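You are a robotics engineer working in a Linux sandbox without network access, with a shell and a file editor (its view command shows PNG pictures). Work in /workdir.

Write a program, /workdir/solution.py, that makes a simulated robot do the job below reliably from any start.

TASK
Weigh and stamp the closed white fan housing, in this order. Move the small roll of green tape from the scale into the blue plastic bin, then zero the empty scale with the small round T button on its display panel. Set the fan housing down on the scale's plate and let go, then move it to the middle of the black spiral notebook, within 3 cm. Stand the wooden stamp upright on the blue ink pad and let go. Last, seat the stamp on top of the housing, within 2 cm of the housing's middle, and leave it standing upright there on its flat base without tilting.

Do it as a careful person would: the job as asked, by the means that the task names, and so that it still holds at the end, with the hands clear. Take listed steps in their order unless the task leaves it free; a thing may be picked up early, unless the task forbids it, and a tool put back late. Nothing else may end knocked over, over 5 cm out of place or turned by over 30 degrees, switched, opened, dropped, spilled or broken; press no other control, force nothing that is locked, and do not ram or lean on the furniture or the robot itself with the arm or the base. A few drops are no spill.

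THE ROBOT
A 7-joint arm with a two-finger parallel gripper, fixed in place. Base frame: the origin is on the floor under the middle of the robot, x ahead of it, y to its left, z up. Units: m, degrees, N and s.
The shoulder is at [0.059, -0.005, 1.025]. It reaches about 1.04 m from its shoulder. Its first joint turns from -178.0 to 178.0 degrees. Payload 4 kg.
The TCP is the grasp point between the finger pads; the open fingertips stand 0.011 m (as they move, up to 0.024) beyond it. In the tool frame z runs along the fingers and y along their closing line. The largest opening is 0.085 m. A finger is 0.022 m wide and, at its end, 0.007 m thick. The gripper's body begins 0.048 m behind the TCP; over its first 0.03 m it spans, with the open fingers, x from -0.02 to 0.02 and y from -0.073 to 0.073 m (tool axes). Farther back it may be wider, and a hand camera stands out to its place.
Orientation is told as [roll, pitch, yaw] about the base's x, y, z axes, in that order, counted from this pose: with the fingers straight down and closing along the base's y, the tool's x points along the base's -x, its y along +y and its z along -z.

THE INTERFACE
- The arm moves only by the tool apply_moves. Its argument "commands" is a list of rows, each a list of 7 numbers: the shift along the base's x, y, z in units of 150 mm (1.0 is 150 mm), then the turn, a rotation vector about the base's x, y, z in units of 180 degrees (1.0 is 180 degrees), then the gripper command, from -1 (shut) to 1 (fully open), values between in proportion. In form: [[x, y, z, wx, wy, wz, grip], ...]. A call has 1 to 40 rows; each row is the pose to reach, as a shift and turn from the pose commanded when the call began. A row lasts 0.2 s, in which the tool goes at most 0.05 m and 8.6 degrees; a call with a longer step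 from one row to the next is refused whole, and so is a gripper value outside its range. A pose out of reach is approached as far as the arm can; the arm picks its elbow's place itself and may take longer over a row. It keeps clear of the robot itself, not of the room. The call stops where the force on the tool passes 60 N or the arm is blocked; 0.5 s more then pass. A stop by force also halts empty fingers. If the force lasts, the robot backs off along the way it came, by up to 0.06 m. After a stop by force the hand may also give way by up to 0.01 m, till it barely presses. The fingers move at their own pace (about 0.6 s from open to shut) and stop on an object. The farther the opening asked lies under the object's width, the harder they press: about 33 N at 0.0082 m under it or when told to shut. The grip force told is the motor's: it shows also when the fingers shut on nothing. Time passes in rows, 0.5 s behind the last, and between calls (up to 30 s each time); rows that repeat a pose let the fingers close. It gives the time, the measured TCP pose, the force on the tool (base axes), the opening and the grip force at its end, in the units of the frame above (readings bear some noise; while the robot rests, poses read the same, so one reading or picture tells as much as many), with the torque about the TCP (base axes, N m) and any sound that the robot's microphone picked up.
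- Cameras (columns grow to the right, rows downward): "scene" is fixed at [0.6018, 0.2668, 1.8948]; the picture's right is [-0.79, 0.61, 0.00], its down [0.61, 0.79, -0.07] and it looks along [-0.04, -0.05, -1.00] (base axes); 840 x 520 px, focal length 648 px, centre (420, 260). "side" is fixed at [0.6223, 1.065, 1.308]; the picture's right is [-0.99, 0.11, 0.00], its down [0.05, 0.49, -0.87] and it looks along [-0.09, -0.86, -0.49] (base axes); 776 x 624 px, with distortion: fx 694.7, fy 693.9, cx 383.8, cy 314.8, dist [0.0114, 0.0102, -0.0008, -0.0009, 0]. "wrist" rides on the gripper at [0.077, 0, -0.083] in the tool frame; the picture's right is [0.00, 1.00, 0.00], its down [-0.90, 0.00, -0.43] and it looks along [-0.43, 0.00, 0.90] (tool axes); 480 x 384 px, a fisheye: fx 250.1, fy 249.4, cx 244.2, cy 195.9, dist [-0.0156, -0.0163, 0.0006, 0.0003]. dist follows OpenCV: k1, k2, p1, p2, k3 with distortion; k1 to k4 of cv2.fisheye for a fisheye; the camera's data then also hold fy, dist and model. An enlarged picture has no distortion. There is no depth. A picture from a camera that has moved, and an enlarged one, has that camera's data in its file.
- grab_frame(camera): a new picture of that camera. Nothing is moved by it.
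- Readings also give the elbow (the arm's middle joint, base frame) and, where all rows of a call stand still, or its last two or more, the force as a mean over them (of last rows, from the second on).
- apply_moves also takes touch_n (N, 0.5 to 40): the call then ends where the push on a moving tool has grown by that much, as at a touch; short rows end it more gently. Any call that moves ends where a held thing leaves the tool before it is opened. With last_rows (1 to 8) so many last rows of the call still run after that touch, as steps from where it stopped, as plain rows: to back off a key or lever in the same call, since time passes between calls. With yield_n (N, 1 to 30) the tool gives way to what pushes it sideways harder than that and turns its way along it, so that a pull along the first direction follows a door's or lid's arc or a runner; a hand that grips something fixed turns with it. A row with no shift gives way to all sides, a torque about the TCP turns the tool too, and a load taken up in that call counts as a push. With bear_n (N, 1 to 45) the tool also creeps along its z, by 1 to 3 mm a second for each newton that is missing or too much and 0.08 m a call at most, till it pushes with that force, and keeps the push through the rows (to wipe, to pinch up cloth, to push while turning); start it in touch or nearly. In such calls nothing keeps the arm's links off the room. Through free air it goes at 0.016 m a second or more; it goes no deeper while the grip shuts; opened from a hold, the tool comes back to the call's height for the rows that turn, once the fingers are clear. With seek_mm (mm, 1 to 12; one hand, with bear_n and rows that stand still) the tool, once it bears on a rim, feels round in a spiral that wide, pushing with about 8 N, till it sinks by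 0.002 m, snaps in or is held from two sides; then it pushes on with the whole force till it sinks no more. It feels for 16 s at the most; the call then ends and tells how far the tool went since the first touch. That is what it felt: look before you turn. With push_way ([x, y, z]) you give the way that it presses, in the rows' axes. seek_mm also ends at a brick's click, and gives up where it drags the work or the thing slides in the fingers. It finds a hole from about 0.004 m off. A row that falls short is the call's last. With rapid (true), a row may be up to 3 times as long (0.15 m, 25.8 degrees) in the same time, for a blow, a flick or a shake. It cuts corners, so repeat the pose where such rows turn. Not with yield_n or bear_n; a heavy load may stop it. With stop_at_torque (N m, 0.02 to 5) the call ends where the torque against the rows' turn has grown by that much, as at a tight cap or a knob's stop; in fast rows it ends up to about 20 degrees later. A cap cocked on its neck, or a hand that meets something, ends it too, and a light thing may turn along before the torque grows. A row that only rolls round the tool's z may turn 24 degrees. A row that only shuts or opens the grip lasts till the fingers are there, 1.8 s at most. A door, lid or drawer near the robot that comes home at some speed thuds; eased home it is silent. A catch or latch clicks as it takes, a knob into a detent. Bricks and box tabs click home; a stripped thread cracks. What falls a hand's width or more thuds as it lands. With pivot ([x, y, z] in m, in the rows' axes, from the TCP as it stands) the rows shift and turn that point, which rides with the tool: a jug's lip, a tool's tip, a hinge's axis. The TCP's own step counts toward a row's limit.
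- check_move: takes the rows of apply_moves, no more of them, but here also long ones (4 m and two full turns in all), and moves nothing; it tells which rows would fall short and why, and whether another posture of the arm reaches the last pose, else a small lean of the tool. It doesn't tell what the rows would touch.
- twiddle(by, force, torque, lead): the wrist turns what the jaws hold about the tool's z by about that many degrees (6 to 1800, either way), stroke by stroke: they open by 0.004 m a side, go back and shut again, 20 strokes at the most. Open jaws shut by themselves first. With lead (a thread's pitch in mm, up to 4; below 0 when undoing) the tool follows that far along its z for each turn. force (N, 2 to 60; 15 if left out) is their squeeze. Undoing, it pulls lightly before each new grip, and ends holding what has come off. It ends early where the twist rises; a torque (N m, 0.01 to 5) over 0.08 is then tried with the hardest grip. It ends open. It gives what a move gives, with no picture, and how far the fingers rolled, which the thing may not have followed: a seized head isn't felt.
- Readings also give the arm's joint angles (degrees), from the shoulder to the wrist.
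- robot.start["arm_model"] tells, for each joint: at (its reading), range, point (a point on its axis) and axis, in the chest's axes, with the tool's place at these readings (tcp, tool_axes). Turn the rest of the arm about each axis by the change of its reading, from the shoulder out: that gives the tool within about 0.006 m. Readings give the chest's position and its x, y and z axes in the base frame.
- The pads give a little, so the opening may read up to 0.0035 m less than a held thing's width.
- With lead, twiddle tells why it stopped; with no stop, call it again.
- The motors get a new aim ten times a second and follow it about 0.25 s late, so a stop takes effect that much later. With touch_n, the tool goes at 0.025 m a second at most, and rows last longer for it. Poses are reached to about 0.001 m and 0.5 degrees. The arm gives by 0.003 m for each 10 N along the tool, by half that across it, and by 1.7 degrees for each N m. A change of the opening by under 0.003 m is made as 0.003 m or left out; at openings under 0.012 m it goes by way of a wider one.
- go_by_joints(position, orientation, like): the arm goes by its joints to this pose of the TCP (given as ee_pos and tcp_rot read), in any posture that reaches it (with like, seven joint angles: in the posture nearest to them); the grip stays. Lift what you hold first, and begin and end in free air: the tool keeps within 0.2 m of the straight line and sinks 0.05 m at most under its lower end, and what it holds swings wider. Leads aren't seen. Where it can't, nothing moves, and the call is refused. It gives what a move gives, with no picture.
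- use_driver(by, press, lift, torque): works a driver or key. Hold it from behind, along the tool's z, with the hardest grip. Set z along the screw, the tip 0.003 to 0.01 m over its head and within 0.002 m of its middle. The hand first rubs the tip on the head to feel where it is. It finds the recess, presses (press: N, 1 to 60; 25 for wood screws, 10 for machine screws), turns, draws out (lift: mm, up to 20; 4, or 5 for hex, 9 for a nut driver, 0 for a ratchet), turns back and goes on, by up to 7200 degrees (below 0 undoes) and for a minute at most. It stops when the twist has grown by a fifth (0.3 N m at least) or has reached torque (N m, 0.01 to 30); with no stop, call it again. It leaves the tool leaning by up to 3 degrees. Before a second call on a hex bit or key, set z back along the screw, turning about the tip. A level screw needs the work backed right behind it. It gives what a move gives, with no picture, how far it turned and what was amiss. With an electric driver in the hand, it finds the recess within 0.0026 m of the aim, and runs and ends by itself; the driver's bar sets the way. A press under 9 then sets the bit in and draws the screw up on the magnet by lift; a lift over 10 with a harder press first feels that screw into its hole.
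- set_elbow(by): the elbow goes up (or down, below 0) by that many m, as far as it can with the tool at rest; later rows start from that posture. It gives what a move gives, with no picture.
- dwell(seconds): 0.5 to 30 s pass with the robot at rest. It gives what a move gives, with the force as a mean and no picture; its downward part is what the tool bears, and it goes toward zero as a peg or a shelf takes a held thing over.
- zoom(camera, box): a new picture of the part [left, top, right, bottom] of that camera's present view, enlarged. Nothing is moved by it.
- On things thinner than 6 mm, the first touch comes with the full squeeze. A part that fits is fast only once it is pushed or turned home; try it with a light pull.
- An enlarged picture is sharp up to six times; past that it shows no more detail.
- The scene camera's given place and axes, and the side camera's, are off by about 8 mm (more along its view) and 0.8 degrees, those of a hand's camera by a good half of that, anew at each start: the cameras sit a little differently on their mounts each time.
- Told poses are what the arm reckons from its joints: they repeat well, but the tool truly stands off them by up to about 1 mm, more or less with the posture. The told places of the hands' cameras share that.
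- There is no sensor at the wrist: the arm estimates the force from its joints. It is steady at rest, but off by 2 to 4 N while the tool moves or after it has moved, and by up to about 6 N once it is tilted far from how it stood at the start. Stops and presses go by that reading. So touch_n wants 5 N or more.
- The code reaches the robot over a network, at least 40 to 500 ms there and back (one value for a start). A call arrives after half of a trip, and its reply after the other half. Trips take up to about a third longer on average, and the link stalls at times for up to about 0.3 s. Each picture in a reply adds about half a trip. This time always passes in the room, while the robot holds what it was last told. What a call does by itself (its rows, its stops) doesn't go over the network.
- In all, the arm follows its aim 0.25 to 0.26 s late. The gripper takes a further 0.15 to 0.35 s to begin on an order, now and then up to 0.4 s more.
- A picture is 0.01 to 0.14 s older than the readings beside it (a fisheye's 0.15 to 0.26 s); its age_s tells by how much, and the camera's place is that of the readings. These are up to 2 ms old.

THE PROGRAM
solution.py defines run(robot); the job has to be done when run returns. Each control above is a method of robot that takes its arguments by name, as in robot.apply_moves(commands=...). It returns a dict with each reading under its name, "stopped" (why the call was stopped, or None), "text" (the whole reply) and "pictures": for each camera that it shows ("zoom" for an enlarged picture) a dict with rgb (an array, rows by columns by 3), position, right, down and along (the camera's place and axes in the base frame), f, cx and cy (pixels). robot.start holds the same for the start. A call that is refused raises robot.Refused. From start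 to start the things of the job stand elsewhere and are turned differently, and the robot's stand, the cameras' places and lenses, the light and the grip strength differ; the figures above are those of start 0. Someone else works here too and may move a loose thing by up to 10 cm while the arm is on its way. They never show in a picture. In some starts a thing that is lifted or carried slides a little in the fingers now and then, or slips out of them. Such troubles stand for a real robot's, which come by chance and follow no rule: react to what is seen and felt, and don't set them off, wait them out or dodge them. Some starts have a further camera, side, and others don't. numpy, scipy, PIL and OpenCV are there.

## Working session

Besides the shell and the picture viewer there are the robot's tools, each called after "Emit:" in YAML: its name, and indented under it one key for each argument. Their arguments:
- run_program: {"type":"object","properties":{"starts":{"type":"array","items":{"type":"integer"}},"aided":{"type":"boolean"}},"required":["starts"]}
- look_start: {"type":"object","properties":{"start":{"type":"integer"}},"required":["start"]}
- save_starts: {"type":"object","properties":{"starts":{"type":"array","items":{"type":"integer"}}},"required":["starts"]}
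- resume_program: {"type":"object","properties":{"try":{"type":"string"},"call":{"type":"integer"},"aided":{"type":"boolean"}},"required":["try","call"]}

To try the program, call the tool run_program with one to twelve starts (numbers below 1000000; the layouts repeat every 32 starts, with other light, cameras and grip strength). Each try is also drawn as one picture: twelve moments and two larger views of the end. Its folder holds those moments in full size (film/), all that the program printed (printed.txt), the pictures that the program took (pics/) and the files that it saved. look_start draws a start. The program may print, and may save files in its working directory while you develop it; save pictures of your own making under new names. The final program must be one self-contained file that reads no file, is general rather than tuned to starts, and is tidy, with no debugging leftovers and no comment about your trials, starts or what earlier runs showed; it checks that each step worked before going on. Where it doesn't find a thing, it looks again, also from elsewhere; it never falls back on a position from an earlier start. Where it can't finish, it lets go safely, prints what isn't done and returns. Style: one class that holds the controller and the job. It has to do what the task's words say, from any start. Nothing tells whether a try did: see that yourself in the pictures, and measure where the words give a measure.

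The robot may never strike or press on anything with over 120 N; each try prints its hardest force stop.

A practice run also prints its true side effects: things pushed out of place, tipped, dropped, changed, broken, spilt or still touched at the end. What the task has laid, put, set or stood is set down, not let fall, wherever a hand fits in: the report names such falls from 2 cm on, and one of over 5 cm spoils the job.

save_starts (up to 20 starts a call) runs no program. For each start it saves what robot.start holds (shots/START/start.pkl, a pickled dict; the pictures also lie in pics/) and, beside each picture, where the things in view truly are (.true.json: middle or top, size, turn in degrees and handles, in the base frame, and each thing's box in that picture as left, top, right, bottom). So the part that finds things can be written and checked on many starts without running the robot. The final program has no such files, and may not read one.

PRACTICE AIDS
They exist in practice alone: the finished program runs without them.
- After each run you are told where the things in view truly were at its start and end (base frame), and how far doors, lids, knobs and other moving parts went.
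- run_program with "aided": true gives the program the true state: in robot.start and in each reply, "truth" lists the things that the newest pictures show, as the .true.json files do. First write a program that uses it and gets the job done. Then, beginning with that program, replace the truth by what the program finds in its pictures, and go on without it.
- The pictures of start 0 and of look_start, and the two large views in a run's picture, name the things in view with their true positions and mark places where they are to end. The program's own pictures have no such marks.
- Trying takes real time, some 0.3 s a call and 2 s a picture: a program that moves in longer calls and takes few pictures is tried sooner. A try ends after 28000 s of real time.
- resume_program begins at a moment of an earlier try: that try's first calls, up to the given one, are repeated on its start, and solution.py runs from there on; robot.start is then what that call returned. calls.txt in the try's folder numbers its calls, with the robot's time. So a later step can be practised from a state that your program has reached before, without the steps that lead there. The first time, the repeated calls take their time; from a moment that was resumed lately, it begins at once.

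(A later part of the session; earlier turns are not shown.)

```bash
        fits = [refine(view, turned, frame(pivot[:3, 3], pitch * self.pose[:3, 1]), (0.003, 0.003, 0.003, 4, 4, 4))
                for pitch in (0, -10, 10, -20, 20)]
        scores = [support(view, turned, fit)[0] + 0.05 * (fit is fits[0]) for fit in fits]
        fit = fits[np.argmax(scores)]
        if max(scores) > 0.55 and apart(fit, pivot) > 0.003:
            self.in_hand = np.linalg.inv(self.pose) @ fit @ offset
        return max(scores) > 0.4

    # Planning

    def strain(self, poses):
        """How ill each hand pose suits the arm."""
        heading, lean = heading_and_lean(poses)
        twist = abs(wrap(heading - self.azimuth(poses[:, :3, 3])))
        wrist = self.wrist(poses)
        spare = self.reach - np.linalg.norm(wrist, axis=1)
        return (penalty(twist - 50, 60) + penalty(twist - 120, 3) + penalty(0.03 - spare, 0.015)
                + penalty(0.01 - spare, 0.0005) + penalty(0.24 - np.linalg.norm(wrist[:, :2], axis=1), 0.02)
                + penalty(np.linalg.norm(lean, axis=1), 35))

    def crowding(self, poses, points, but, floor):
        """How near points that ride on each pose come to the things (but these), to obstacles and to a floor."""
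        points = place(poses, points)
        gaps = [distance_to(name, pose, points).min(axis=1) for name, pose in self.where.items()
                if name not in but and np.linalg.norm(poses[:, :2, 3] - pose[:2, 3], axis=1).min() < 0.4]
        cost = sum(penalty(0.012 - gap, 0.004) for gap in gaps) + penalty(floor - points[..., 2].min(axis=1), 0.0003)
        if len(self.obstacles):
            gaps = cKDTree(self.obstacles).query(points, distance_upper_bound=0.02)[0]
            cost += penalty(0.012 - gaps.min(axis=1), 0.004) + penalty(0.005 - gaps, 0.002).sum(axis=1)
        return cost

    def rate(self, poses, awkward, opening, but, floor, count):
        """The costs of hand poses, with crowding counted for the most promising and the others ruled out."""
        cost = awkward + self.strain(poses)
        chosen = np.argsort(cost)[:count]
        total = np.full(len(cost), np.inf)
        total[chosen] = cost[chosen] + self.crowding(poses[chosen], np.vstack(hand_parts(opening)), but, floor + 0.002)
        return total

    def beneath(self, name):
        """A thing and those that it rests on."""
        pose = self.where[name]
        return {name} | {other for other in SEAT if other in self.where and other != "bin"
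                         and self.where[other][2, 3] < pose[2, 3] and over(other, self.where[other], pose[:3, 3], 0.008)}

    def plan_setting(self, name, target, grasp):
        """The pose in which a thing, so held, is best set on the target, and its cost."""
        spots, awkward = placements(target)
        spots = self.where[target] @ spots
        floor = spots[:, 2, 3].min()
        if target == "bin":
            out = np.radians(self.azimuth(spots[0, :3, 3]))
            tips = [frame((0, 0, 0.031 * np.sin(np.radians(tip))), tip * np.array([np.sin(out), -np.cos(out), 0]))
                    @ frame(turn=(0, 0, turn)) for tip in range(0, 26, 5) for turn in range(0, 360, 10)]
            awkward = (awkward[:, None] + [penalty(tilt_of(tip), 10) for tip in tips]).ravel()
            spots = (np.array([frame(spot[:3, 3]) for spot in spots])[:, None] @ np.array(tips)).reshape(-1, 4, 4)
            but = {name}
        else:
            but = {name} | self.beneath(target)
            awkward = awkward + self.crowding(spots, box_points(name), but, 0)
        cost = self.rate(spots @ grasp, awkward, OPENING[name][1] + 0.012, but, floor, 3000)
        return spots[cost.argmin()], cost.min()

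    def plan_grasp(self, name, target):
        """The hand pose, in the thing's frame, that best suits both taking it and setting it on the target."""
        poses, awkward = grasps(name)
        pose = self.where[name]
        for blocked in self.blocked:
            awkward = awkward + [20 * (apart(hand, blocked) < 0.012) for hand in pose @ poses]
        floor = self.ground(name, pose[None, :3, 3])[0]
        cost = self.rate(pose @ poses, awkward, OPENING[name][0], self.beneath(name), floor, len(poses))
        best, least, alike = None, np.inf, {}
        for index in np.argsort(cost)[:120]:
            if cost[index] >= least:
                break
            key = tuple(np.round(np.linalg.inv(poses[index])[:3, 2:], 3).ravel()) if name == "tape" else index
            if key not in alike:
                alike[key] = self.plan_setting(name, target, poses[index])[1]
            if cost[index] + alike[key] < least:
                best, least = poses[index], cost[index] + alike[key]
        return best

    # Handling

    def pick(self, name, target):
        """Take up a thing that has just been inspected; tells whether it is in the hand."""
        self.map_obstacles(name)
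        before, grasp = self.where[name], self.plan_grasp(name, target)
        self.grip = OPENING[name][0]
        self.travel(backed(before @ grasp, 0.075))
        stopped = self.move(backed(before @ grasp, 0.045), step=0.005, touch_n=10)
        if not stopped and (not self.look(name) or apart(self.where[name], before) > 0.012):
            return False
        goal = self.where[name] @ grasp
        if stopped or self.move(backed(goal, 0.04), goal, step=0.005, touch_n=8):
            self.blocked.append(goal)
            self.move(backed(self.pose, 0.05), step=0.02)
            return False
        self.set_grip(0)
        if not self.gripping(name):
            self.blocked.append(goal)
            self.withdraw(name)
            return False
        self.held, self.taken_at, self.in_hand = name, self.pose, np.linalg.inv(self.pose) @ self.where[name]
        self.move(backed(self.pose, 0.02), step=0.01)
        return self.held is not None

    def withdraw(self, name):
        """Open the fingers round a thing and take them away from it."""
        self.set_grip(self.width + 0.012 if name == "tape" else OPENING[name][0])
        back = backed(self.pose, 0.03)
        self.move(back, raised(back, 0.04), step=0.02)

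    def lower(self, goal):
        """Lower the held thing until it touches, at about a hand pose; tells whether it touched."""
        return bool(self.move(raised(goal, 0.012), step=0.005, touch_n=7)
                    or self.move(raised(goal, -0.012), step=0.0015, touch_n=5)) and self.held is not None

    def release(self):
        name, self.held = self.held, None
        pose = self.pose @ self.in_hand
        self.where[name] = frame((*pose[:2, 3], self.ground(name, pose[None, :3, 3])[0]), (0, 0, yaw_of(pose)))
        self.withdraw(name)

    def put(self, name, target):
        """Carry the held thing to the target and set it down; tells whether it was let go there."""
        for _ in range(5):
            before = self.where[target]
            spot = self.plan_setting(name, target, np.linalg.inv(self.in_hand))[0]
            self.travel(raised(spot, 0.08 if target == "bin" else 0.03) @ np.linalg.inv(self.in_hand))
            if not self.held:
                return False
            view = self.view("wrist")
            self.track_load(view)
            if self.look(target, view) and apart(self.where[target], before) < SEAT_TOLERANCE[target] / 2:
                self.where[target] = before
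                goal = spot @ np.linalg.inv(self.in_hand)
                if self.lower(goal) and self.pose[2, 3] < goal[2, 3] + 0.009:
                    self.release()
                    return True
            if self.held:
                self.inspect(target)
            if not self.held:
                return False
        self.put_back()
        return False

    def put_back(self):
        """Set the held thing down where it was taken."""
        self.travel(raised(self.taken_at, 0.03))
        if self.held:
            self.lower(self.taken_at)
        if self.held:
            self.release()

    def seated(self, name, target):
        """Whether a thing is known to stand upright in its place on the target."""
        offset = place(np.linalg.inv(self.where[target]), self.where[name][:3, 3]) - SEAT[target]
        return np.hypot(*offset[:2]) < SEAT_TOLERANCE[target] and abs(offset[2]) < 0.012 and tilt_of(self.where[name]) < 5

    def confirm(self, name, target):
        """Look at a thing and its target, and tell whether it stands in its place there."""
        self.inspect(name)
        if not self.look(target):
            self.inspect(target)
        return self.seated(name, target)

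    def bring(self, name, target):
        """Move a thing onto a target and let go of it, as often as it takes until it is seen to stand there."""
        self.blocked = []
        for _ in range(8):
            self.inspect(target)
            self.inspect(name)
            if target == "housing" and tilt_of(self.where[name]) > 45:
                self.bring(name, "pad")
            elif self.pick(name, target) and self.put(name, target) and self.confirm(name, target):
                return
        raise RuntimeError(f"the {name} could not be set on the {target}")

    def tare(self):
        """Press the T button with the shut fingertips, a little deeper each time until it clicks."""
        self.clicked = False
        for _ in range(4):
            self.inspect("scale")
            before = self.where["scale"]
            self.grip = 0
            self.travel(raised(self.on_button(), 0.03))
            if not self.look("scale") or apart(self.where["scale"], before) > 0.012:
                continue
            goal = self.on_button()
            self.move(raised(goal, 0.006), step=0.01)
            self.move(raised(goal, -0.008), step=0.001, touch_n=7)
            touch = self.pose
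            for depth in (0.003, 0.006, 0.009):
                self.move(raised(touch, -depth), step=0.001)
                if self.clicked:
                    break
            self.move(raised(goal, 0.05), step=0.02)
            if self.clicked:
                return
        raise RuntimeError("the T button did not click")

    def on_button(self):
        """The hand pose in which the shut fingertips rest on the T button."""
        top = place(self.where["scale"], BUTTON)
        return backed(hand_pose(top, self.azimuth(top)), fingertip(0))

    def stamp_housing(self):
        """Seat the inked stamp on the housing, making sure that this still lies in the middle of the notebook."""
        for _ in range(3):
            if not self.confirm("housing", "notebook"):
                self.bring("housing", "notebook")
            self.bring("stamp", "housing")
            if self.confirm("housing", "notebook"):
                return
            self.bring("stamp", "pad")
        raise RuntimeError("the housing did not stay in the middle of the notebook")

    def work(self):
        steps = {
            "move the tape into the bin": lambda: self.bring("tape", "bin"),
            "zero the scale": self.tare,
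            "weigh the housing": lambda: self.bring("housing", "scale"),
            "move the housing to the notebook": lambda: self.bring("housing", "notebook"),
            "stand the stamp on the ink pad": lambda: self.bring("stamp", "pad"),
            "seat the stamp on the housing": self.stamp_housing,
        }
        try:
            self.survey("scene", SIZE)
            self.calibrate()
            for task in list(steps):
                steps[task]()
                del steps[task]
            print("The job is done.")
        except (RuntimeError, self.robot.Refused) as trouble:
            print(f"Stopped: {trouble}. Not done: {'; '.join(steps)}.")
            self.stand_down()

    def stand_down(self):
        """Put down what is held, and take the hand out of the way."""
        try:
            if self.held:
                self.put_back()
            self.move(raised(self.pose, max(self.bench + 0.2 - self.pose[2, 3], 0)))
        except (RuntimeError, self.robot.Refused) as trouble:
            print(f"The hand could not be cleared: {trouble}.")


def run(robot):
    StampingJob(robot).work()
E
python - <<'E'
s=open('/workdir/src/a_geom.py').read()
s=s.replace('''WIDEST = 0.085
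''','''WIDEST = 0.085
CAMERA = (0.077, 0.0, -0.083)
# The least likeness, out of 2, at which a thing counts as recognised.
RECOGNISED = 1.15
''')
s=s.replace('''def yaw_of(''','''def penalty(excess, unit):
    return (np.maximum(excess, 0) / unit) ** 2


def yaw_of(''')
open('/workdir/src/a_geom.py','w').write(s)
E
cat > src/z_dev.py <<'E'

import pickle,time,traceback
LOG=open('dev.txt','w')
def log(*a):
    LOG.write(' '.join(str(x) for x in a)+'\n'); LOG.flush()
NAMES={'insulating tape':'tape','parts bin':'bin','closed fan housing':'housing','log book':'notebook','rubber stamp':'stamp'}
def truth_poses(truth):
    out={}
    for t in truth:
        if t['name'] in NAMES:
            n=NAMES[t['name']]; p=frame((*t['centre'][:2],t['centre'][2]-SIZE[n][2]/2),(0,0,t['yaw']))
            if n=='bin': p=p@frame((0,-0.004,0))
            out[n]=(p,t.get('tilt',0))
        elif t['name']=='bench scale pan': out['scale']=(frame(t['top'],(0,0,t['yaw']))@frame((0,-0.018,-0.018)),0)
        elif t['name']=='ink pad' and 'top' in t: out['pad']=(frame(t['top'],(0,0,t['yaw']))@frame((0,0,-0.014)),0)
    return out
_likeness=likeness; SC=[]
def likeness(*a):
    SC.append(_likeness(*a)); return SC[-1]
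class Spy:
    def __init__(s,r): s.r=r; s.last=None; s.n=0
    def __getattr__(s,k): return getattr(s.r,k)
    def grab_frame(s,**k):
        s.n+=1; s.last=s.r.grab_frame(**k); return s.last
    def apply_moves(s,**k):
        s.n+=1; return s.r.apply_moves(**k)
class Dev(StampingJob):
    def __init__(s,robot):
        s.log=[]; super().__init__(Spy(robot))
    def follow(s,poses,**k):
        r=super().follow(poses,**k); o=s.reading
        log(f"  #{s.robot.n} t={o['t']} n={len(poses)} {k or ''} ee={o['ee_pos']} err={np.round((s.pose[:3,3]-poses[-1][:3,3])*1000,1)} w={o['width']} F={o['contact_force']} j={np.round(o['joint angles']).astype(int).tolist()} {'STOP '+r[:90] if r else ''} {'HEARD '+str(o['heard']) if o.get('heard') else ''}")
        return r
    def view(s,camera):
        v=super().view(camera); o=s.robot.last
        s.log.append(dict(name=camera,pic=o['pictures'][camera],pose=s.pose,width=s.width,held=s.held,in_hand=s.in_hand,truth=o.get('truth',[]),t=s.reading['t'],where=dict(s.where),correction=s.correction,bench=s.bench))
        return v
    def find(s,view,name,c,r,**k):
        SC.clear(); t0=time.time(); last=s.where.get(name); p=super().find(view,name,c,r,**k)
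        s.log[-1]['name']=name; s.log[-1]['found']=p
        T=truth_poses(s.robot.last.get('truth',[])); m=f"find {name} pic{len(s.log)-1} {np.round(SC,2)} {time.time()-t0:.1f}s"
        if p is None: m+=' NOTFOUND'
        else:
            m+=f" at {np.round(p[:3,3],4)} yaw {yaw_of(p):.0f} tilt {tilt_of(p):.0f}"
            if last is not None: m+=f" d={apart(p,last)*1000:.1f}"
            if name in T:
                e=(place(p,(0,0,SIZE[name][2]/2))-place(T[name][0],(0,0,SIZE[name][2]/2)))*1000; m+=f" ERR {np.round(e,1)} truetilt {T[name][1]}"+(' BIGERR' if np.linalg.norm(e)>(40 if r>0.5 else 4.5) else '')
        log(m); return p
    def track_load(s,v):
        a=s.in_hand; r=super().track_load(v); log('track',s.held,r,f'{apart(a,s.in_hand)*1000:.1f} tilt {tilt_of(s.pose@s.in_hand):.0f}'); return r
    def map_obstacles(s,n):
        super().map_obstacles(n); log('obstacles',n,len(s.obstacles)); s.log[-1]['obstacles']=s.obstacles
    def plan_grasp(s,n,t):
        t0=time.time(); g=super().plan_grasp(n,t); h,l=heading_and_lean(g); log('grasp',n,np.round(g[:3,3],3),f'head {h:.0f} lean',np.round(l),f'{time.time()-t0:.1f}s'); return g
    def bring(s,n,t):
        log('BRING',n,t); super().bring(n,t)
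    def pick(s,n,t):
        r=super().pick(n,t); log('pick',n,r or 'PICKFAIL'); return r
    def put(s,n,t):
        r=super().put(n,t); log('put',n,r or 'PUTFAIL'); return r
    def confirm(s,n,t):
        r=super().confirm(n,t); log('confirm',n,t,r or 'UNSEATED',np.round((place(np.linalg.inv(s.where[t]),s.where[n][:3,3])-SEAT[t])*1000,1)); return r
    def calibrate(s):
        super().calibrate(); log('calibrated',np.round(s.correction[:3,3]*1000,1),'bench',round(s.bench,4))
def run(robot):
    j=Dev(robot)
    try: j.work()
    except Exception: log('CRASH',traceback.format_exc()); print('CRASH')
    finally: pickle.dump(j.log,open('log.pkl','wb'))
E
cat > dev/build.sh <<'E'
#!/bin/sh
cd /workdir; cat src/a_geom.py src/b_vision.py src/c_job.py $1 > solution.py; python -m py_compile solution.py
E
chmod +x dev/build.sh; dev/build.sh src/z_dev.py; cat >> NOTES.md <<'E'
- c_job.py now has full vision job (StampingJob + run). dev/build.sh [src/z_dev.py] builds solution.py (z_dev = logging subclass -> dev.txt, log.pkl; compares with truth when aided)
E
wc -l solution.py
```

```text
1176 solution.py
```

Emit:
run_program:
  starts: [0,15,26]
  aided: true

```text
start 0: the program ran to its end; ended at 366 s after 168 calls; force stops 0; side effects: none; picture: runs/008_start0/film.png
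truly, at the start (base frame, m): insulating tape middle [0.798, 0.0, 0.787], turned -90.0 degrees; parts bin middle [0.701, 0.192, 0.793], turned 96.0 degrees; bench scale tare button middle [0.694, -0.055, 0.779], slid to -0.0 (shut 0.0, open 0.002); closed fan housing middle [0.694, 0.421, 0.773], turned -90.0 degrees; bench scale pan top [0.798, 0.0, 0.778], turned -90.0 degrees; log book middle [0.456, 0.521, 0.766], turned 179.0 degrees; rubber stamp middle [0.459, 0.186, 0.798], turned -90.0 degrees; ink pad top [0.528, 0.003, 0.774], turned -76.0 degrees; ink pad middle [0.563, 0.012, 0.768], turned -76.0 degrees; packing carton front flap middle [0.833, -0.33, 0.896], turned to 105.0 degrees (shut 0.0, open 130.0)
truly, at the end (base frame, m): insulating tape middle [0.692, 0.191, 0.773], turned -5.0 degrees; parts bin middle [0.701, 0.192, 0.793], turned 96.0 degrees; bench scale tare button middle [0.694, -0.055, 0.779], slid to -0.0 (shut 0.0, open 0.002); closed fan housing middle [0.454, 0.523, 0.786], turned -90.0 degrees; bench scale pan top [0.798, 0.0, 0.778], turned -90.0 degrees; log book middle [0.456, 0.521, 0.766], turned 179.0 degrees; rubber stamp middle [0.458, 0.517, 0.837], turned 90.0 degrees; ink pad top [0.528, 0.003, 0.774], turned -76.0 degrees; fan wheel middle [0.459, 0.453, 0.785], turned to 1.0 degrees (shut 0.0, open 360.0); lot card middle [0.5, 0.75, 0.761], turned -90.0 degrees; battery lead middle [0.722, 0.612, 0.762]; battery lead middle [0.707, 0.702, 0.762]; green-ringed battery plug middle [0.777, 0.578, 0.762], turned -53.0 degrees
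truly, parts that move: bench scale tare button slides from 0 (shut) to 2 (open) mm: -0 at the start, -0 to 2 on the way, -0 at the end; packing carton front flap turns from 0 (shut) to 130 (open) degrees: 105 at the start, 105 to 105 on the way, 105 at the end; packing carton left flap turns from 0 (shut) to 130 (open) degrees: 100 at the start, 100 to 100 on the way, 100 at the end; reset button slides from 0 (shut) to 4 (open) mm: -0 at the start, -0 to -0 on the way, -0 at the end; emergency stop slides from 0 (shut) to 5 (open) mm: 0 at the start, 0 to 0 on the way, 0 at the end; speed dial turns from -50 (shut) to 50 (open) degrees: 0 at the start, 0 to 0 on the way, 0 at the end; stop button slides from 0 (shut) to 4 (open) mm: -0 at the start, -0 to -0 on the way, -0 at the end; start button slides from 0 (shut) to 4 (open) mm: -0 at the start, -0 to -0 on the way, -0 at the end
The stamp slipped out of the fingers.
The job is done.

start 15: the program ran to its end; ended at 269 s after 120 calls; force stops 0; side effects: none; picture: runs/008_start15/film.png
truly, at the start (base frame, m): insulating tape middle [0.67, 0.317, 0.787], turned -45.0 degrees; parts bin middle [0.426, 0.476, 0.793], turned -133.0 degrees; bench scale tare button middle [0.636, 0.205, 0.779], slid to -0.0 (shut 0.0, open 0.002); closed fan housing middle [0.36, 0.726, 0.773], turned -45.0 degrees; bench scale pan top [0.67, 0.317, 0.778], turned -45.0 degrees; log book middle [0.157, 0.52, 0.766], turned -135.0 degrees; rubber stamp middle [0.531, 0.222, 0.798], turned -45.0 degrees; ink pad top [0.348, 0.284, 0.774], turned 2.0 degrees; ink pad middle [0.347, 0.32, 0.768], turned 2.0 degrees
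truly, at the end (base frame, m): insulating tape middle [0.434, 0.471, 0.773], turned -15.0 degrees; parts bin middle [0.426, 0.476, 0.793], turned -133.0 degrees; bench scale tare button middle [0.636, 0.205, 0.779], slid to -0.0 (shut 0.0, open 0.002); closed fan housing middle [0.158, 0.518, 0.786], turned -45.0 degrees; bench scale pan top [0.67, 0.317, 0.778], turned -45.0 degrees; log book middle [0.157, 0.52, 0.766], turned -135.0 degrees; rubber stamp middle [0.166, 0.516, 0.837], turned 136.0 degrees; ink pad top [0.348, 0.284, 0.774], turned 2.0 degrees; fan wheel middle [0.211, 0.474, 0.785], turned to 0.1 degrees (shut 0.0, open 360.0); battery lead middle [0.184, 0.696, 0.762]; green-ringed battery plug middle [0.246, 0.71, 0.762], turned -8.0 degrees; white-ringed battery plug middle [0.139, 0.748, 0.762], turned 65.0 degrees; ink pad middle [0.347, 0.32, 0.768], turned 2.0 degrees; battery lead middle [0.109, 0.749, 0.762]; lot card middle [-0.071, 0.636, 0.761], turned -45.0 degrees; green-ringed battery middle [0.251, 0.789, 0.769], turned -132.0 degrees
truly, parts that move: bench scale tare button slides from 0 (shut) to 2 (open) mm: -0 at the start, -0 to 2 on the way, -0 at the end; packing carton left flap turns from 0 (shut) to 130 (open) degrees: 100 at the start, 100 to 100 on the way, 100 at the end; emergency stop slides from 0 (shut) to 5 (open) mm: 0 at the start, 0 to 0 on the way, 0 at the end; reset button slides from 0 (shut) to 4 (open) mm: -0 at the start, -0 to -0 on the way, -0 at the end; speed dial turns from -50 (shut) to 50 (open) degrees: 0 at the start, 0 to 0 on the way, 0 at the end; stop button slides from 0 (shut) to 4 (open) mm: -0 at the start, -0 to -0 on the way, -0 at the end; start button slides from 0 (shut) to 4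 (open) mm: -0 at the start, -0 to -0 on the way, -0 at the end; fan wheel turns from 0 (shut) to 360 (open) degrees: -0 at the start, -0 to 0.5 on the way, 0.1 at the end
The job is done.

start 26: the program ran to its end; ended at 291 s after 145 calls; force stops 0; side effects: none; picture: runs/008_start26/film.png
truly, at the start (base frame, m): insulating tape middle [0.748, -0.05, 0.787], turned -90.0 degrees; parts bin middle [0.847, 0.15, 0.793], turned 55.0 degrees; bench scale tare button middle [0.644, -0.105, 0.779], slid to -0.0 (shut 0.0, open 0.002); closed fan housing middle [0.722, 0.384, 0.773], turned -90.0 degrees; bench scale pan top [0.748, -0.05, 0.778], turned -90.0 degrees; log book middle [0.44, 0.497, 0.766], turned -14.0 degrees; rubber stamp middle [0.368, 0.092, 0.798], turned -90.0 degrees; ink pad top [0.537, 0.116, 0.774], turned 71.0 degrees; bench scale middle [0.73, -0.05, 0.769], turned -90.0 degrees; packing carton front flap middle [0.783, -0.38, 0.896], turned to 105.0 degrees (shut 0.0, open 130.0); ink pad middle [0.503, 0.128, 0.768], turned 71.0 degrees
truly, at the end (base frame, m): insulating tape middle [0.834, 0.153, 0.773], turned -30.0 degrees; parts bin middle [0.847, 0.15, 0.793], turned 55.0 degrees; bench scale tare button middle [0.644, -0.105, 0.779], slid to -0.0 (shut 0.0, open 0.002); closed fan housing middle [0.442, 0.497, 0.786], turned -104.0 degrees; bench scale pan top [0.748, -0.05, 0.778], turned -90.0 degrees; log book middle [0.44, 0.497, 0.766], turned -14.0 degrees; rubber stamp middle [0.446, 0.491, 0.837], turned -104.0 degrees; ink pad top [0.537, 0.116, 0.774], turned 70.0 degrees; fan wheel middle [0.43, 0.428, 0.785], turned to 11.3 degrees (shut 0.0, open 360.0); lot card middle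 [0.45, 0.7, 0.761], turned -90.0 degrees; battery lead middle [0.672, 0.562, 0.762]; battery lead middle [0.657, 0.653, 0.762]; white-ringed battery plug middle [0.677, 0.63, 0.762], turned 20.0 degrees; green-ringed battery plug middle [0.727, 0.528, 0.762], turned -53.0 degrees; ink pad middle [0.503, 0.128, 0.768], turned 70.0 degrees; battery lead middle [0.661, 0.749, 0.762]
truly, parts that move: bench scale tare button slides from 0 (shut) to 2 (open) mm: -0 at the start, -0 to 2 on the way, -0 at the end; packing carton front flap turns from 0 (shut) to 130 (open) degrees: 105 at the start, 105 to 105 on the way, 105 at the end; packing carton left flap turns from 0 (shut) to 130 (open) degrees: 100 at the start, 100 to 100 on the way, 100 at the end; reset button slides from 0 (shut) to 4 (open) mm: -0 at the start, -0 to -0 on the way, -0 at the end; emergency stop slides from 0 (shut) to 5 (open) mm: 0 at the start, 0 to 0 on the way, 0 at the end; speed dial turns from -50 (shut) to 50 (open) degrees: 0 at the start, 0 to 0 on the way, 0 at the end; stop button slides from 0 (shut) to 4 (open) mm: -0 at the start, -0 to -0 on the way, -0 at the end; start button slides from 0 (shut) to 4 (open) mm: -0 at the start, -0 to -0 on the way, -0 at the end
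The housing slipped out of the fingers.
The housing slipped out of the fingers.
The job is done.
```

```bash
cd /workdir && ls && wc -l src/*.py && ls runs | tail
```

```text
__pycache__
dev
pics
runs
shots
solution.py
src
start0
  223 src/a_geom.py
  361 src/b_vision.py
  523 src/c_job.py
   45 src/z_aided.py
   69 src/z_dev.py
 1221 total
007_start13
007_start15
007_start18
007_start2
007_start20
007_start26
007_start5
008_start0
008_start15
008_start26
```

```bash
cd /workdir && cat src/a_geom.py
```

```text
"""Weigh and stamp the fan housing.

Poses are 4 x 4 matrices in the base frame; lengths are in metres, angles in degrees. A thing's own
frame has its origin in the middle of its underside, with z up.
"""
from itertools import product
from types import SimpleNamespace

import cv2
import numpy as np
from scipy.spatial import cKDTree
from scipy.spatial.transform import Rotation

# A thing may rest on those that are listed before it.
SIZE = {
    "scale": (0.168, 0.218, 0.018),
    "notebook": (0.155, 0.210, 0.013),
    "pad": (0.110, 0.072, 0.016),
    "bin": (0.128, 0.164, 0.066),
    "housing": (0.195, 0.067, 0.025),
    "tape": (0.062, 0.062, 0.019),
    "stamp": (0.058, 0.030, 0.077),
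}
# Where on a thing another one is to stand, and how far off that may be.
SEAT = {
    "scale": (0.0, 0.024, 0.018),
    "notebook": (0.001, 0.0, 0.013),
    "pad": (0.0, 0.0, 0.014),
    "bin": (0.0, 0.0, 0.003),
    "housing": (0.006, 0.004, 0.025),
}
SEAT_TOLERANCE = {"scale": 0.03, "notebook": 0.018, "pad": 0.015, "bin": 0.06, "housing": 0.009}
BIN_FLOOR, BIN_MOUTH = (0.098, 0.132), (0.114, 0.150)
BUTTON = (0.055, -0.086, 0.021)
# Finger openings for each thing: on the way down, and when it is held.
OPENING = {"tape": (0.037, 0.017), "housing": (0.064, 0.051), "stamp": (0.060, 0.029)}
WIDEST = 0.085
CAMERA = (0.077, 0.0, -0.083)
# The least likeness, out of 2, at which a thing counts as recognised.
RECOGNISED = 1.15
# A first guess; the wrist camera measures it.
BENCH_HEIGHT = 0.76


# ---------------------------------------------------------------------------------------- geometry

def frame(position=(0, 0, 0), turn=(0, 0, 0)):
    """The pose with this position and rotation vector."""
    pose = np.eye(4)
    pose[:3, :3] = Rotation.from_rotvec(turn, degrees=True).as_matrix()
    pose[:3, 3] = position
    return pose


def place(pose, points):
    """Points given in a pose's frame, in its parent frame; also for a stack of poses."""
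    points = np.asarray(points, float)
    if pose.ndim == 2:
        return points @ pose[:3, :3].T + pose[:3, 3]
    return points @ pose[:, :3, :3].transpose(0, 2, 1) + pose[:, None, :3, 3]


def wrap(angle):
    return (angle + 180.0) % 360.0 - 180.0


def penalty(excess, unit):
    return (np.maximum(excess, 0) / unit) ** 2


def yaw_of(pose):
    return np.degrees(np.arctan2(pose[1, 0], pose[0, 0]))


def tilt_of(pose):
    return np.degrees(np.arccos(np.clip(pose[2, 2], -1, 1)))


def hand_pose(position, heading, lean=(0, 0)):
    """Fingers down, the camera's side towards heading, then the fingers leant towards lean (x, y)."""
    return frame(position, (lean[1], -lean[0], 0)) @ frame(turn=(0, 0, heading)) @ np.diag([1.0, -1, -1, 1])


def heading_and_lean(poses):
    """The inverse of hand_pose for the orientation; also for a stack of poses."""
    side, along = poses[..., :3, 0], poses[..., :3, 2]
    flat = side[..., :2] + along[..., :2] * (side[..., 2] / (1 - along[..., 2]))[..., None]
    sine = np.maximum(np.linalg.norm(along[..., :2], axis=-1), 1e-9)
    lean = along[..., :2] * (np.degrees(np.arctan2(sine, -along[..., 2])) / sine)[..., None]
    return np.degrees(np.arctan2(flat[..., 1], flat[..., 0])), lean


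def raised(pose, by):
    return frame((0, 0, by)) @ pose


def backed(pose, by):
    return pose @ frame((0, 0, -by))


def resample(corners, step):
    """Evenly spaced points round a closed outline, and the outline's direction at each."""
    corners = np.asarray(corners, float)
    sides = np.roll(corners, -1, axis=0) - corners
    lengths = np.linalg.norm(sides, axis=1)
    ends = np.cumsum(lengths)
    count = max(8, round(ends[-1] / step))
    way = (np.arange(count) + 0.5) * ends[-1] / count
    side = np.searchsorted(ends, way)
    directions = sides[side] / lengths[side, None]
    return corners[side] + directions * (way - ends[side] + lengths[side])[:, None], directions


def rectangle(x, y, z, width, length, radius=0.0):
    """The outline of a level rectangle with rounded corners, anticlockwise."""
    points = []
    for quarter, (sx, sy) in enumerate([(1, 1), (-1, 1), (-1, -1), (1, -1)]):
        for angle in np.radians(90 * quarter + np.linspace(0, 90, 6 if radius else 1)):
            points.append((x + sx * (width / 2 - radius) + radius * np.cos(angle),
                           y + sy * (length / 2 - radius) + radius * np.sin(angle), z))
    return np.array(points)


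def circle(x, y, z, radius):
    angles = np.radians(np.arange(0, 360, 10))
    return np.column_stack([x + radius * np.cos(angles), y + radius * np.sin(angles), np.full(len(angles), z)])


def box_points(name, step=0.012):
    """Points round the lower and upper edge of a thing's bounding shape."""
    width, length, height = SIZE[name]
    rings = [circle(0, 0, z, width / 2) if name == "tape" else rectangle(0, 0, z, width, length)
             for z in (0, height)]
    return np.vstack([resample(ring, step)[0] for ring in rings])


def fingertip(opening):
    """How far the fingertips stand beyond the TCP; they swing forward as they close."""
    return 0.0575 * np.sqrt(1 - ((opening / 2 - 0.0057) / 0.0575) ** 2) - 0.033


def hand_parts(opening):
    """The hand as convex parts, each given by points along its edges in the tool frame."""
    def prism(profile, x_from, x_to, step):
        outline = np.vstack([profile, resample(profile, step)[0]])
        return np.vstack([np.column_stack([np.full(len(outline), x), outline]) for x in (x_from, x_to)])

    half, tip = opening / 2, fingertip(opening)
    pad = np.array([(half, tip), (half + 0.008, tip), (half + 0.009, tip - 0.038), (half, tip - 0.038)])
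    knuckle = np.array([(half + 0.008, tip - 0.017), (half + 0.014, tip - 0.020), (half + 0.015, tip - 0.050),
                        (half, tip - 0.050)])
    links = np.array([(half + 0.002, tip - 0.040), (half + 0.029, tip - 0.045), (half + 0.032, tip - 0.052),
                      (0.062 + opening / 14, -0.062 - opening / 4), (0.06, -0.09), (0.005, -0.08)])
    parts = [prism(profile * (side, 1), -thick, thick, 0.012) for side in (1, -1)
             for profile, thick in ((pad, 0.011), (knuckle, 0.0135), (links, 0.019))]
    parts.append(prism([(0.04, -0.064), (0.044, -0.14), (-0.044, -0.14), (-0.04, -0.064)], -0.036, 0.036, 0.03))
    parts.append(prism([(0.02, -0.072), (0.02, -0.125), (-0.02, -0.125), (-0.02, -0.072)], 0.06, 0.105, 0.03))
    parts.append(prism([(0.048, -0.14), (0.048, -0.3), (-0.048, -0.3), (-0.048, -0.14)], -0.06, 0.09, 0.05))
    return parts


def distance_to(name, pose, points):
    """How far points are from a thing; below zero inside it."""
    local = (points - pose[:3, 3]) @ pose[:3, :3]
    width, length, height = SIZE[name]
    x, y, above = abs(local[..., 0]), abs(local[..., 1]), local[..., 2] - height
    beside = np.maximum(x - width / 2, y - length / 2)
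    if name == "bin":
        share = np.clip(local[..., 2] / height, 0, 1)
        room = [(floor + share * (mouth - floor)) / 2 for floor, mouth in zip(BIN_FLOOR, BIN_MOUTH)]
        beside = np.maximum(beside, np.minimum(room[0] - x, room[1] - y))
    return np.hypot(np.maximum(beside, 0), np.maximum(above, 0)) + np.minimum(np.maximum(beside, above), 0)


def over(name, pose, points, margin=0.0):
    """Which points lie over a thing's footprint."""
    local = (points - pose[:3, 3]) @ pose[:3, :3]
    return (abs(local[..., :2]) < np.array(SIZE[name][:2]) / 2 + margin).all(axis=-1)


def apart(first, second):
    """How far two poses differ, with 1 degree counted like 1 mm."""
    turn = Rotation.from_matrix(first[:3, :3].T @ second[:3, :3]).magnitude()
    return np.hypot(np.linalg.norm(first[:3, 3] - second[:3, 3]), np.degrees(turn) / 1000)


def grasps(name):
    """The ways to hold a thing: hand poses in its frame, and how awkward each is."""
    held = OPENING[name][1]
    if name == "stamp":
        ways = list(product(range(0, 360, 90), range(-75, 76, 5), (0.016, 0.006)))
        return (np.array([backed(frame((0, 0, 0.067), (0, 0, turn)) @ hand_pose((0, 0, 0), 0, (pitch, 0)),
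                                 fingertip(held) - depth) for turn, pitch, depth in ways]),
                np.array([0.6 * (turn % 180 > 0) + (pitch / 30) ** 2 + 2 * (depth < 0.01) for turn, pitch, depth in ways]))
    if name == "tape":
        spots = [(frame(turn=(0, 0, turn)) @ frame((0, side * 0.022, 0)), 0)
                 for turn in range(0, 360, 15) for side in (1, -1)]
        pitches, rolls = range(-20, 21, 5), (0,)
    else:
        spots = [(frame((x, 0.0055, 0), (0, 0, turn)), ((x - 0.012) / 0.025) ** 2)
                 for x in (-0.038, -0.023, -0.008, 0.002, 0.012, 0.022, 0.032) for turn in (0, 180)]
        pitches, rolls = range(-40, 41, 5), (-13, -10, -7, -4, 0, 4, 7, 10, 13)
    tips = [(x, y, fingertip(held)) for x in (-0.011, 0.011) for y in (-held / 2 - 0.008, held / 2 + 0.008)]
    poses, awkward = [], []
    for (spot, cost), pitch, roll in product(spots, pitches, rolls):
        pose = spot @ frame(turn=(roll, 0, 0)) @ hand_pose((0, 0, 0), 0, (pitch, 0))
        pose = backed(pose, (0.004 - abs(roll) / 6000 - place(pose, tips)[:, 2].min()) / -pose[2, 2])
        pose[:2, 3] = spot[:2, 3] - pose[:2, 2] * (SIZE[name][2] / 2 - pose[2, 3]) / pose[2, 2]
        poses.append(pose)
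        awkward.append(cost + (roll / 6) ** 2 + (pitch / (12 if name == "tape" else 30)) ** 2)
    return np.array(poses), np.array(awkward)


def placements(target):
    """The ways in which a thing may be set down on a target: poses in its frame, and how awkward each is."""
    seat = np.array(SEAT[target])
    if target == "bin":
        spots = list(product((-0.01, 0, 0.01), (-0.026, -0.013, 0, 0.013, 0.026), (0, 0.006, 0.012)))
        return (np.array([frame(seat + spot) for spot in spots]),
                np.array([(np.hypot(x, y) / 0.03) ** 2 + z / 0.003 for x, y, z in spots]))
    along, easy = {"scale": (90, 160), "notebook": (90, 90), "pad": (0, 25), "housing": (0, 8)}[target]
    turns = np.arange(0, 360, 5 if easy < 90 else 15)
    return np.array([frame(seat, (0, 0, along + turn)) for turn in turns]), (wrap(2 * turns) / 2 / easy) ** 2
```

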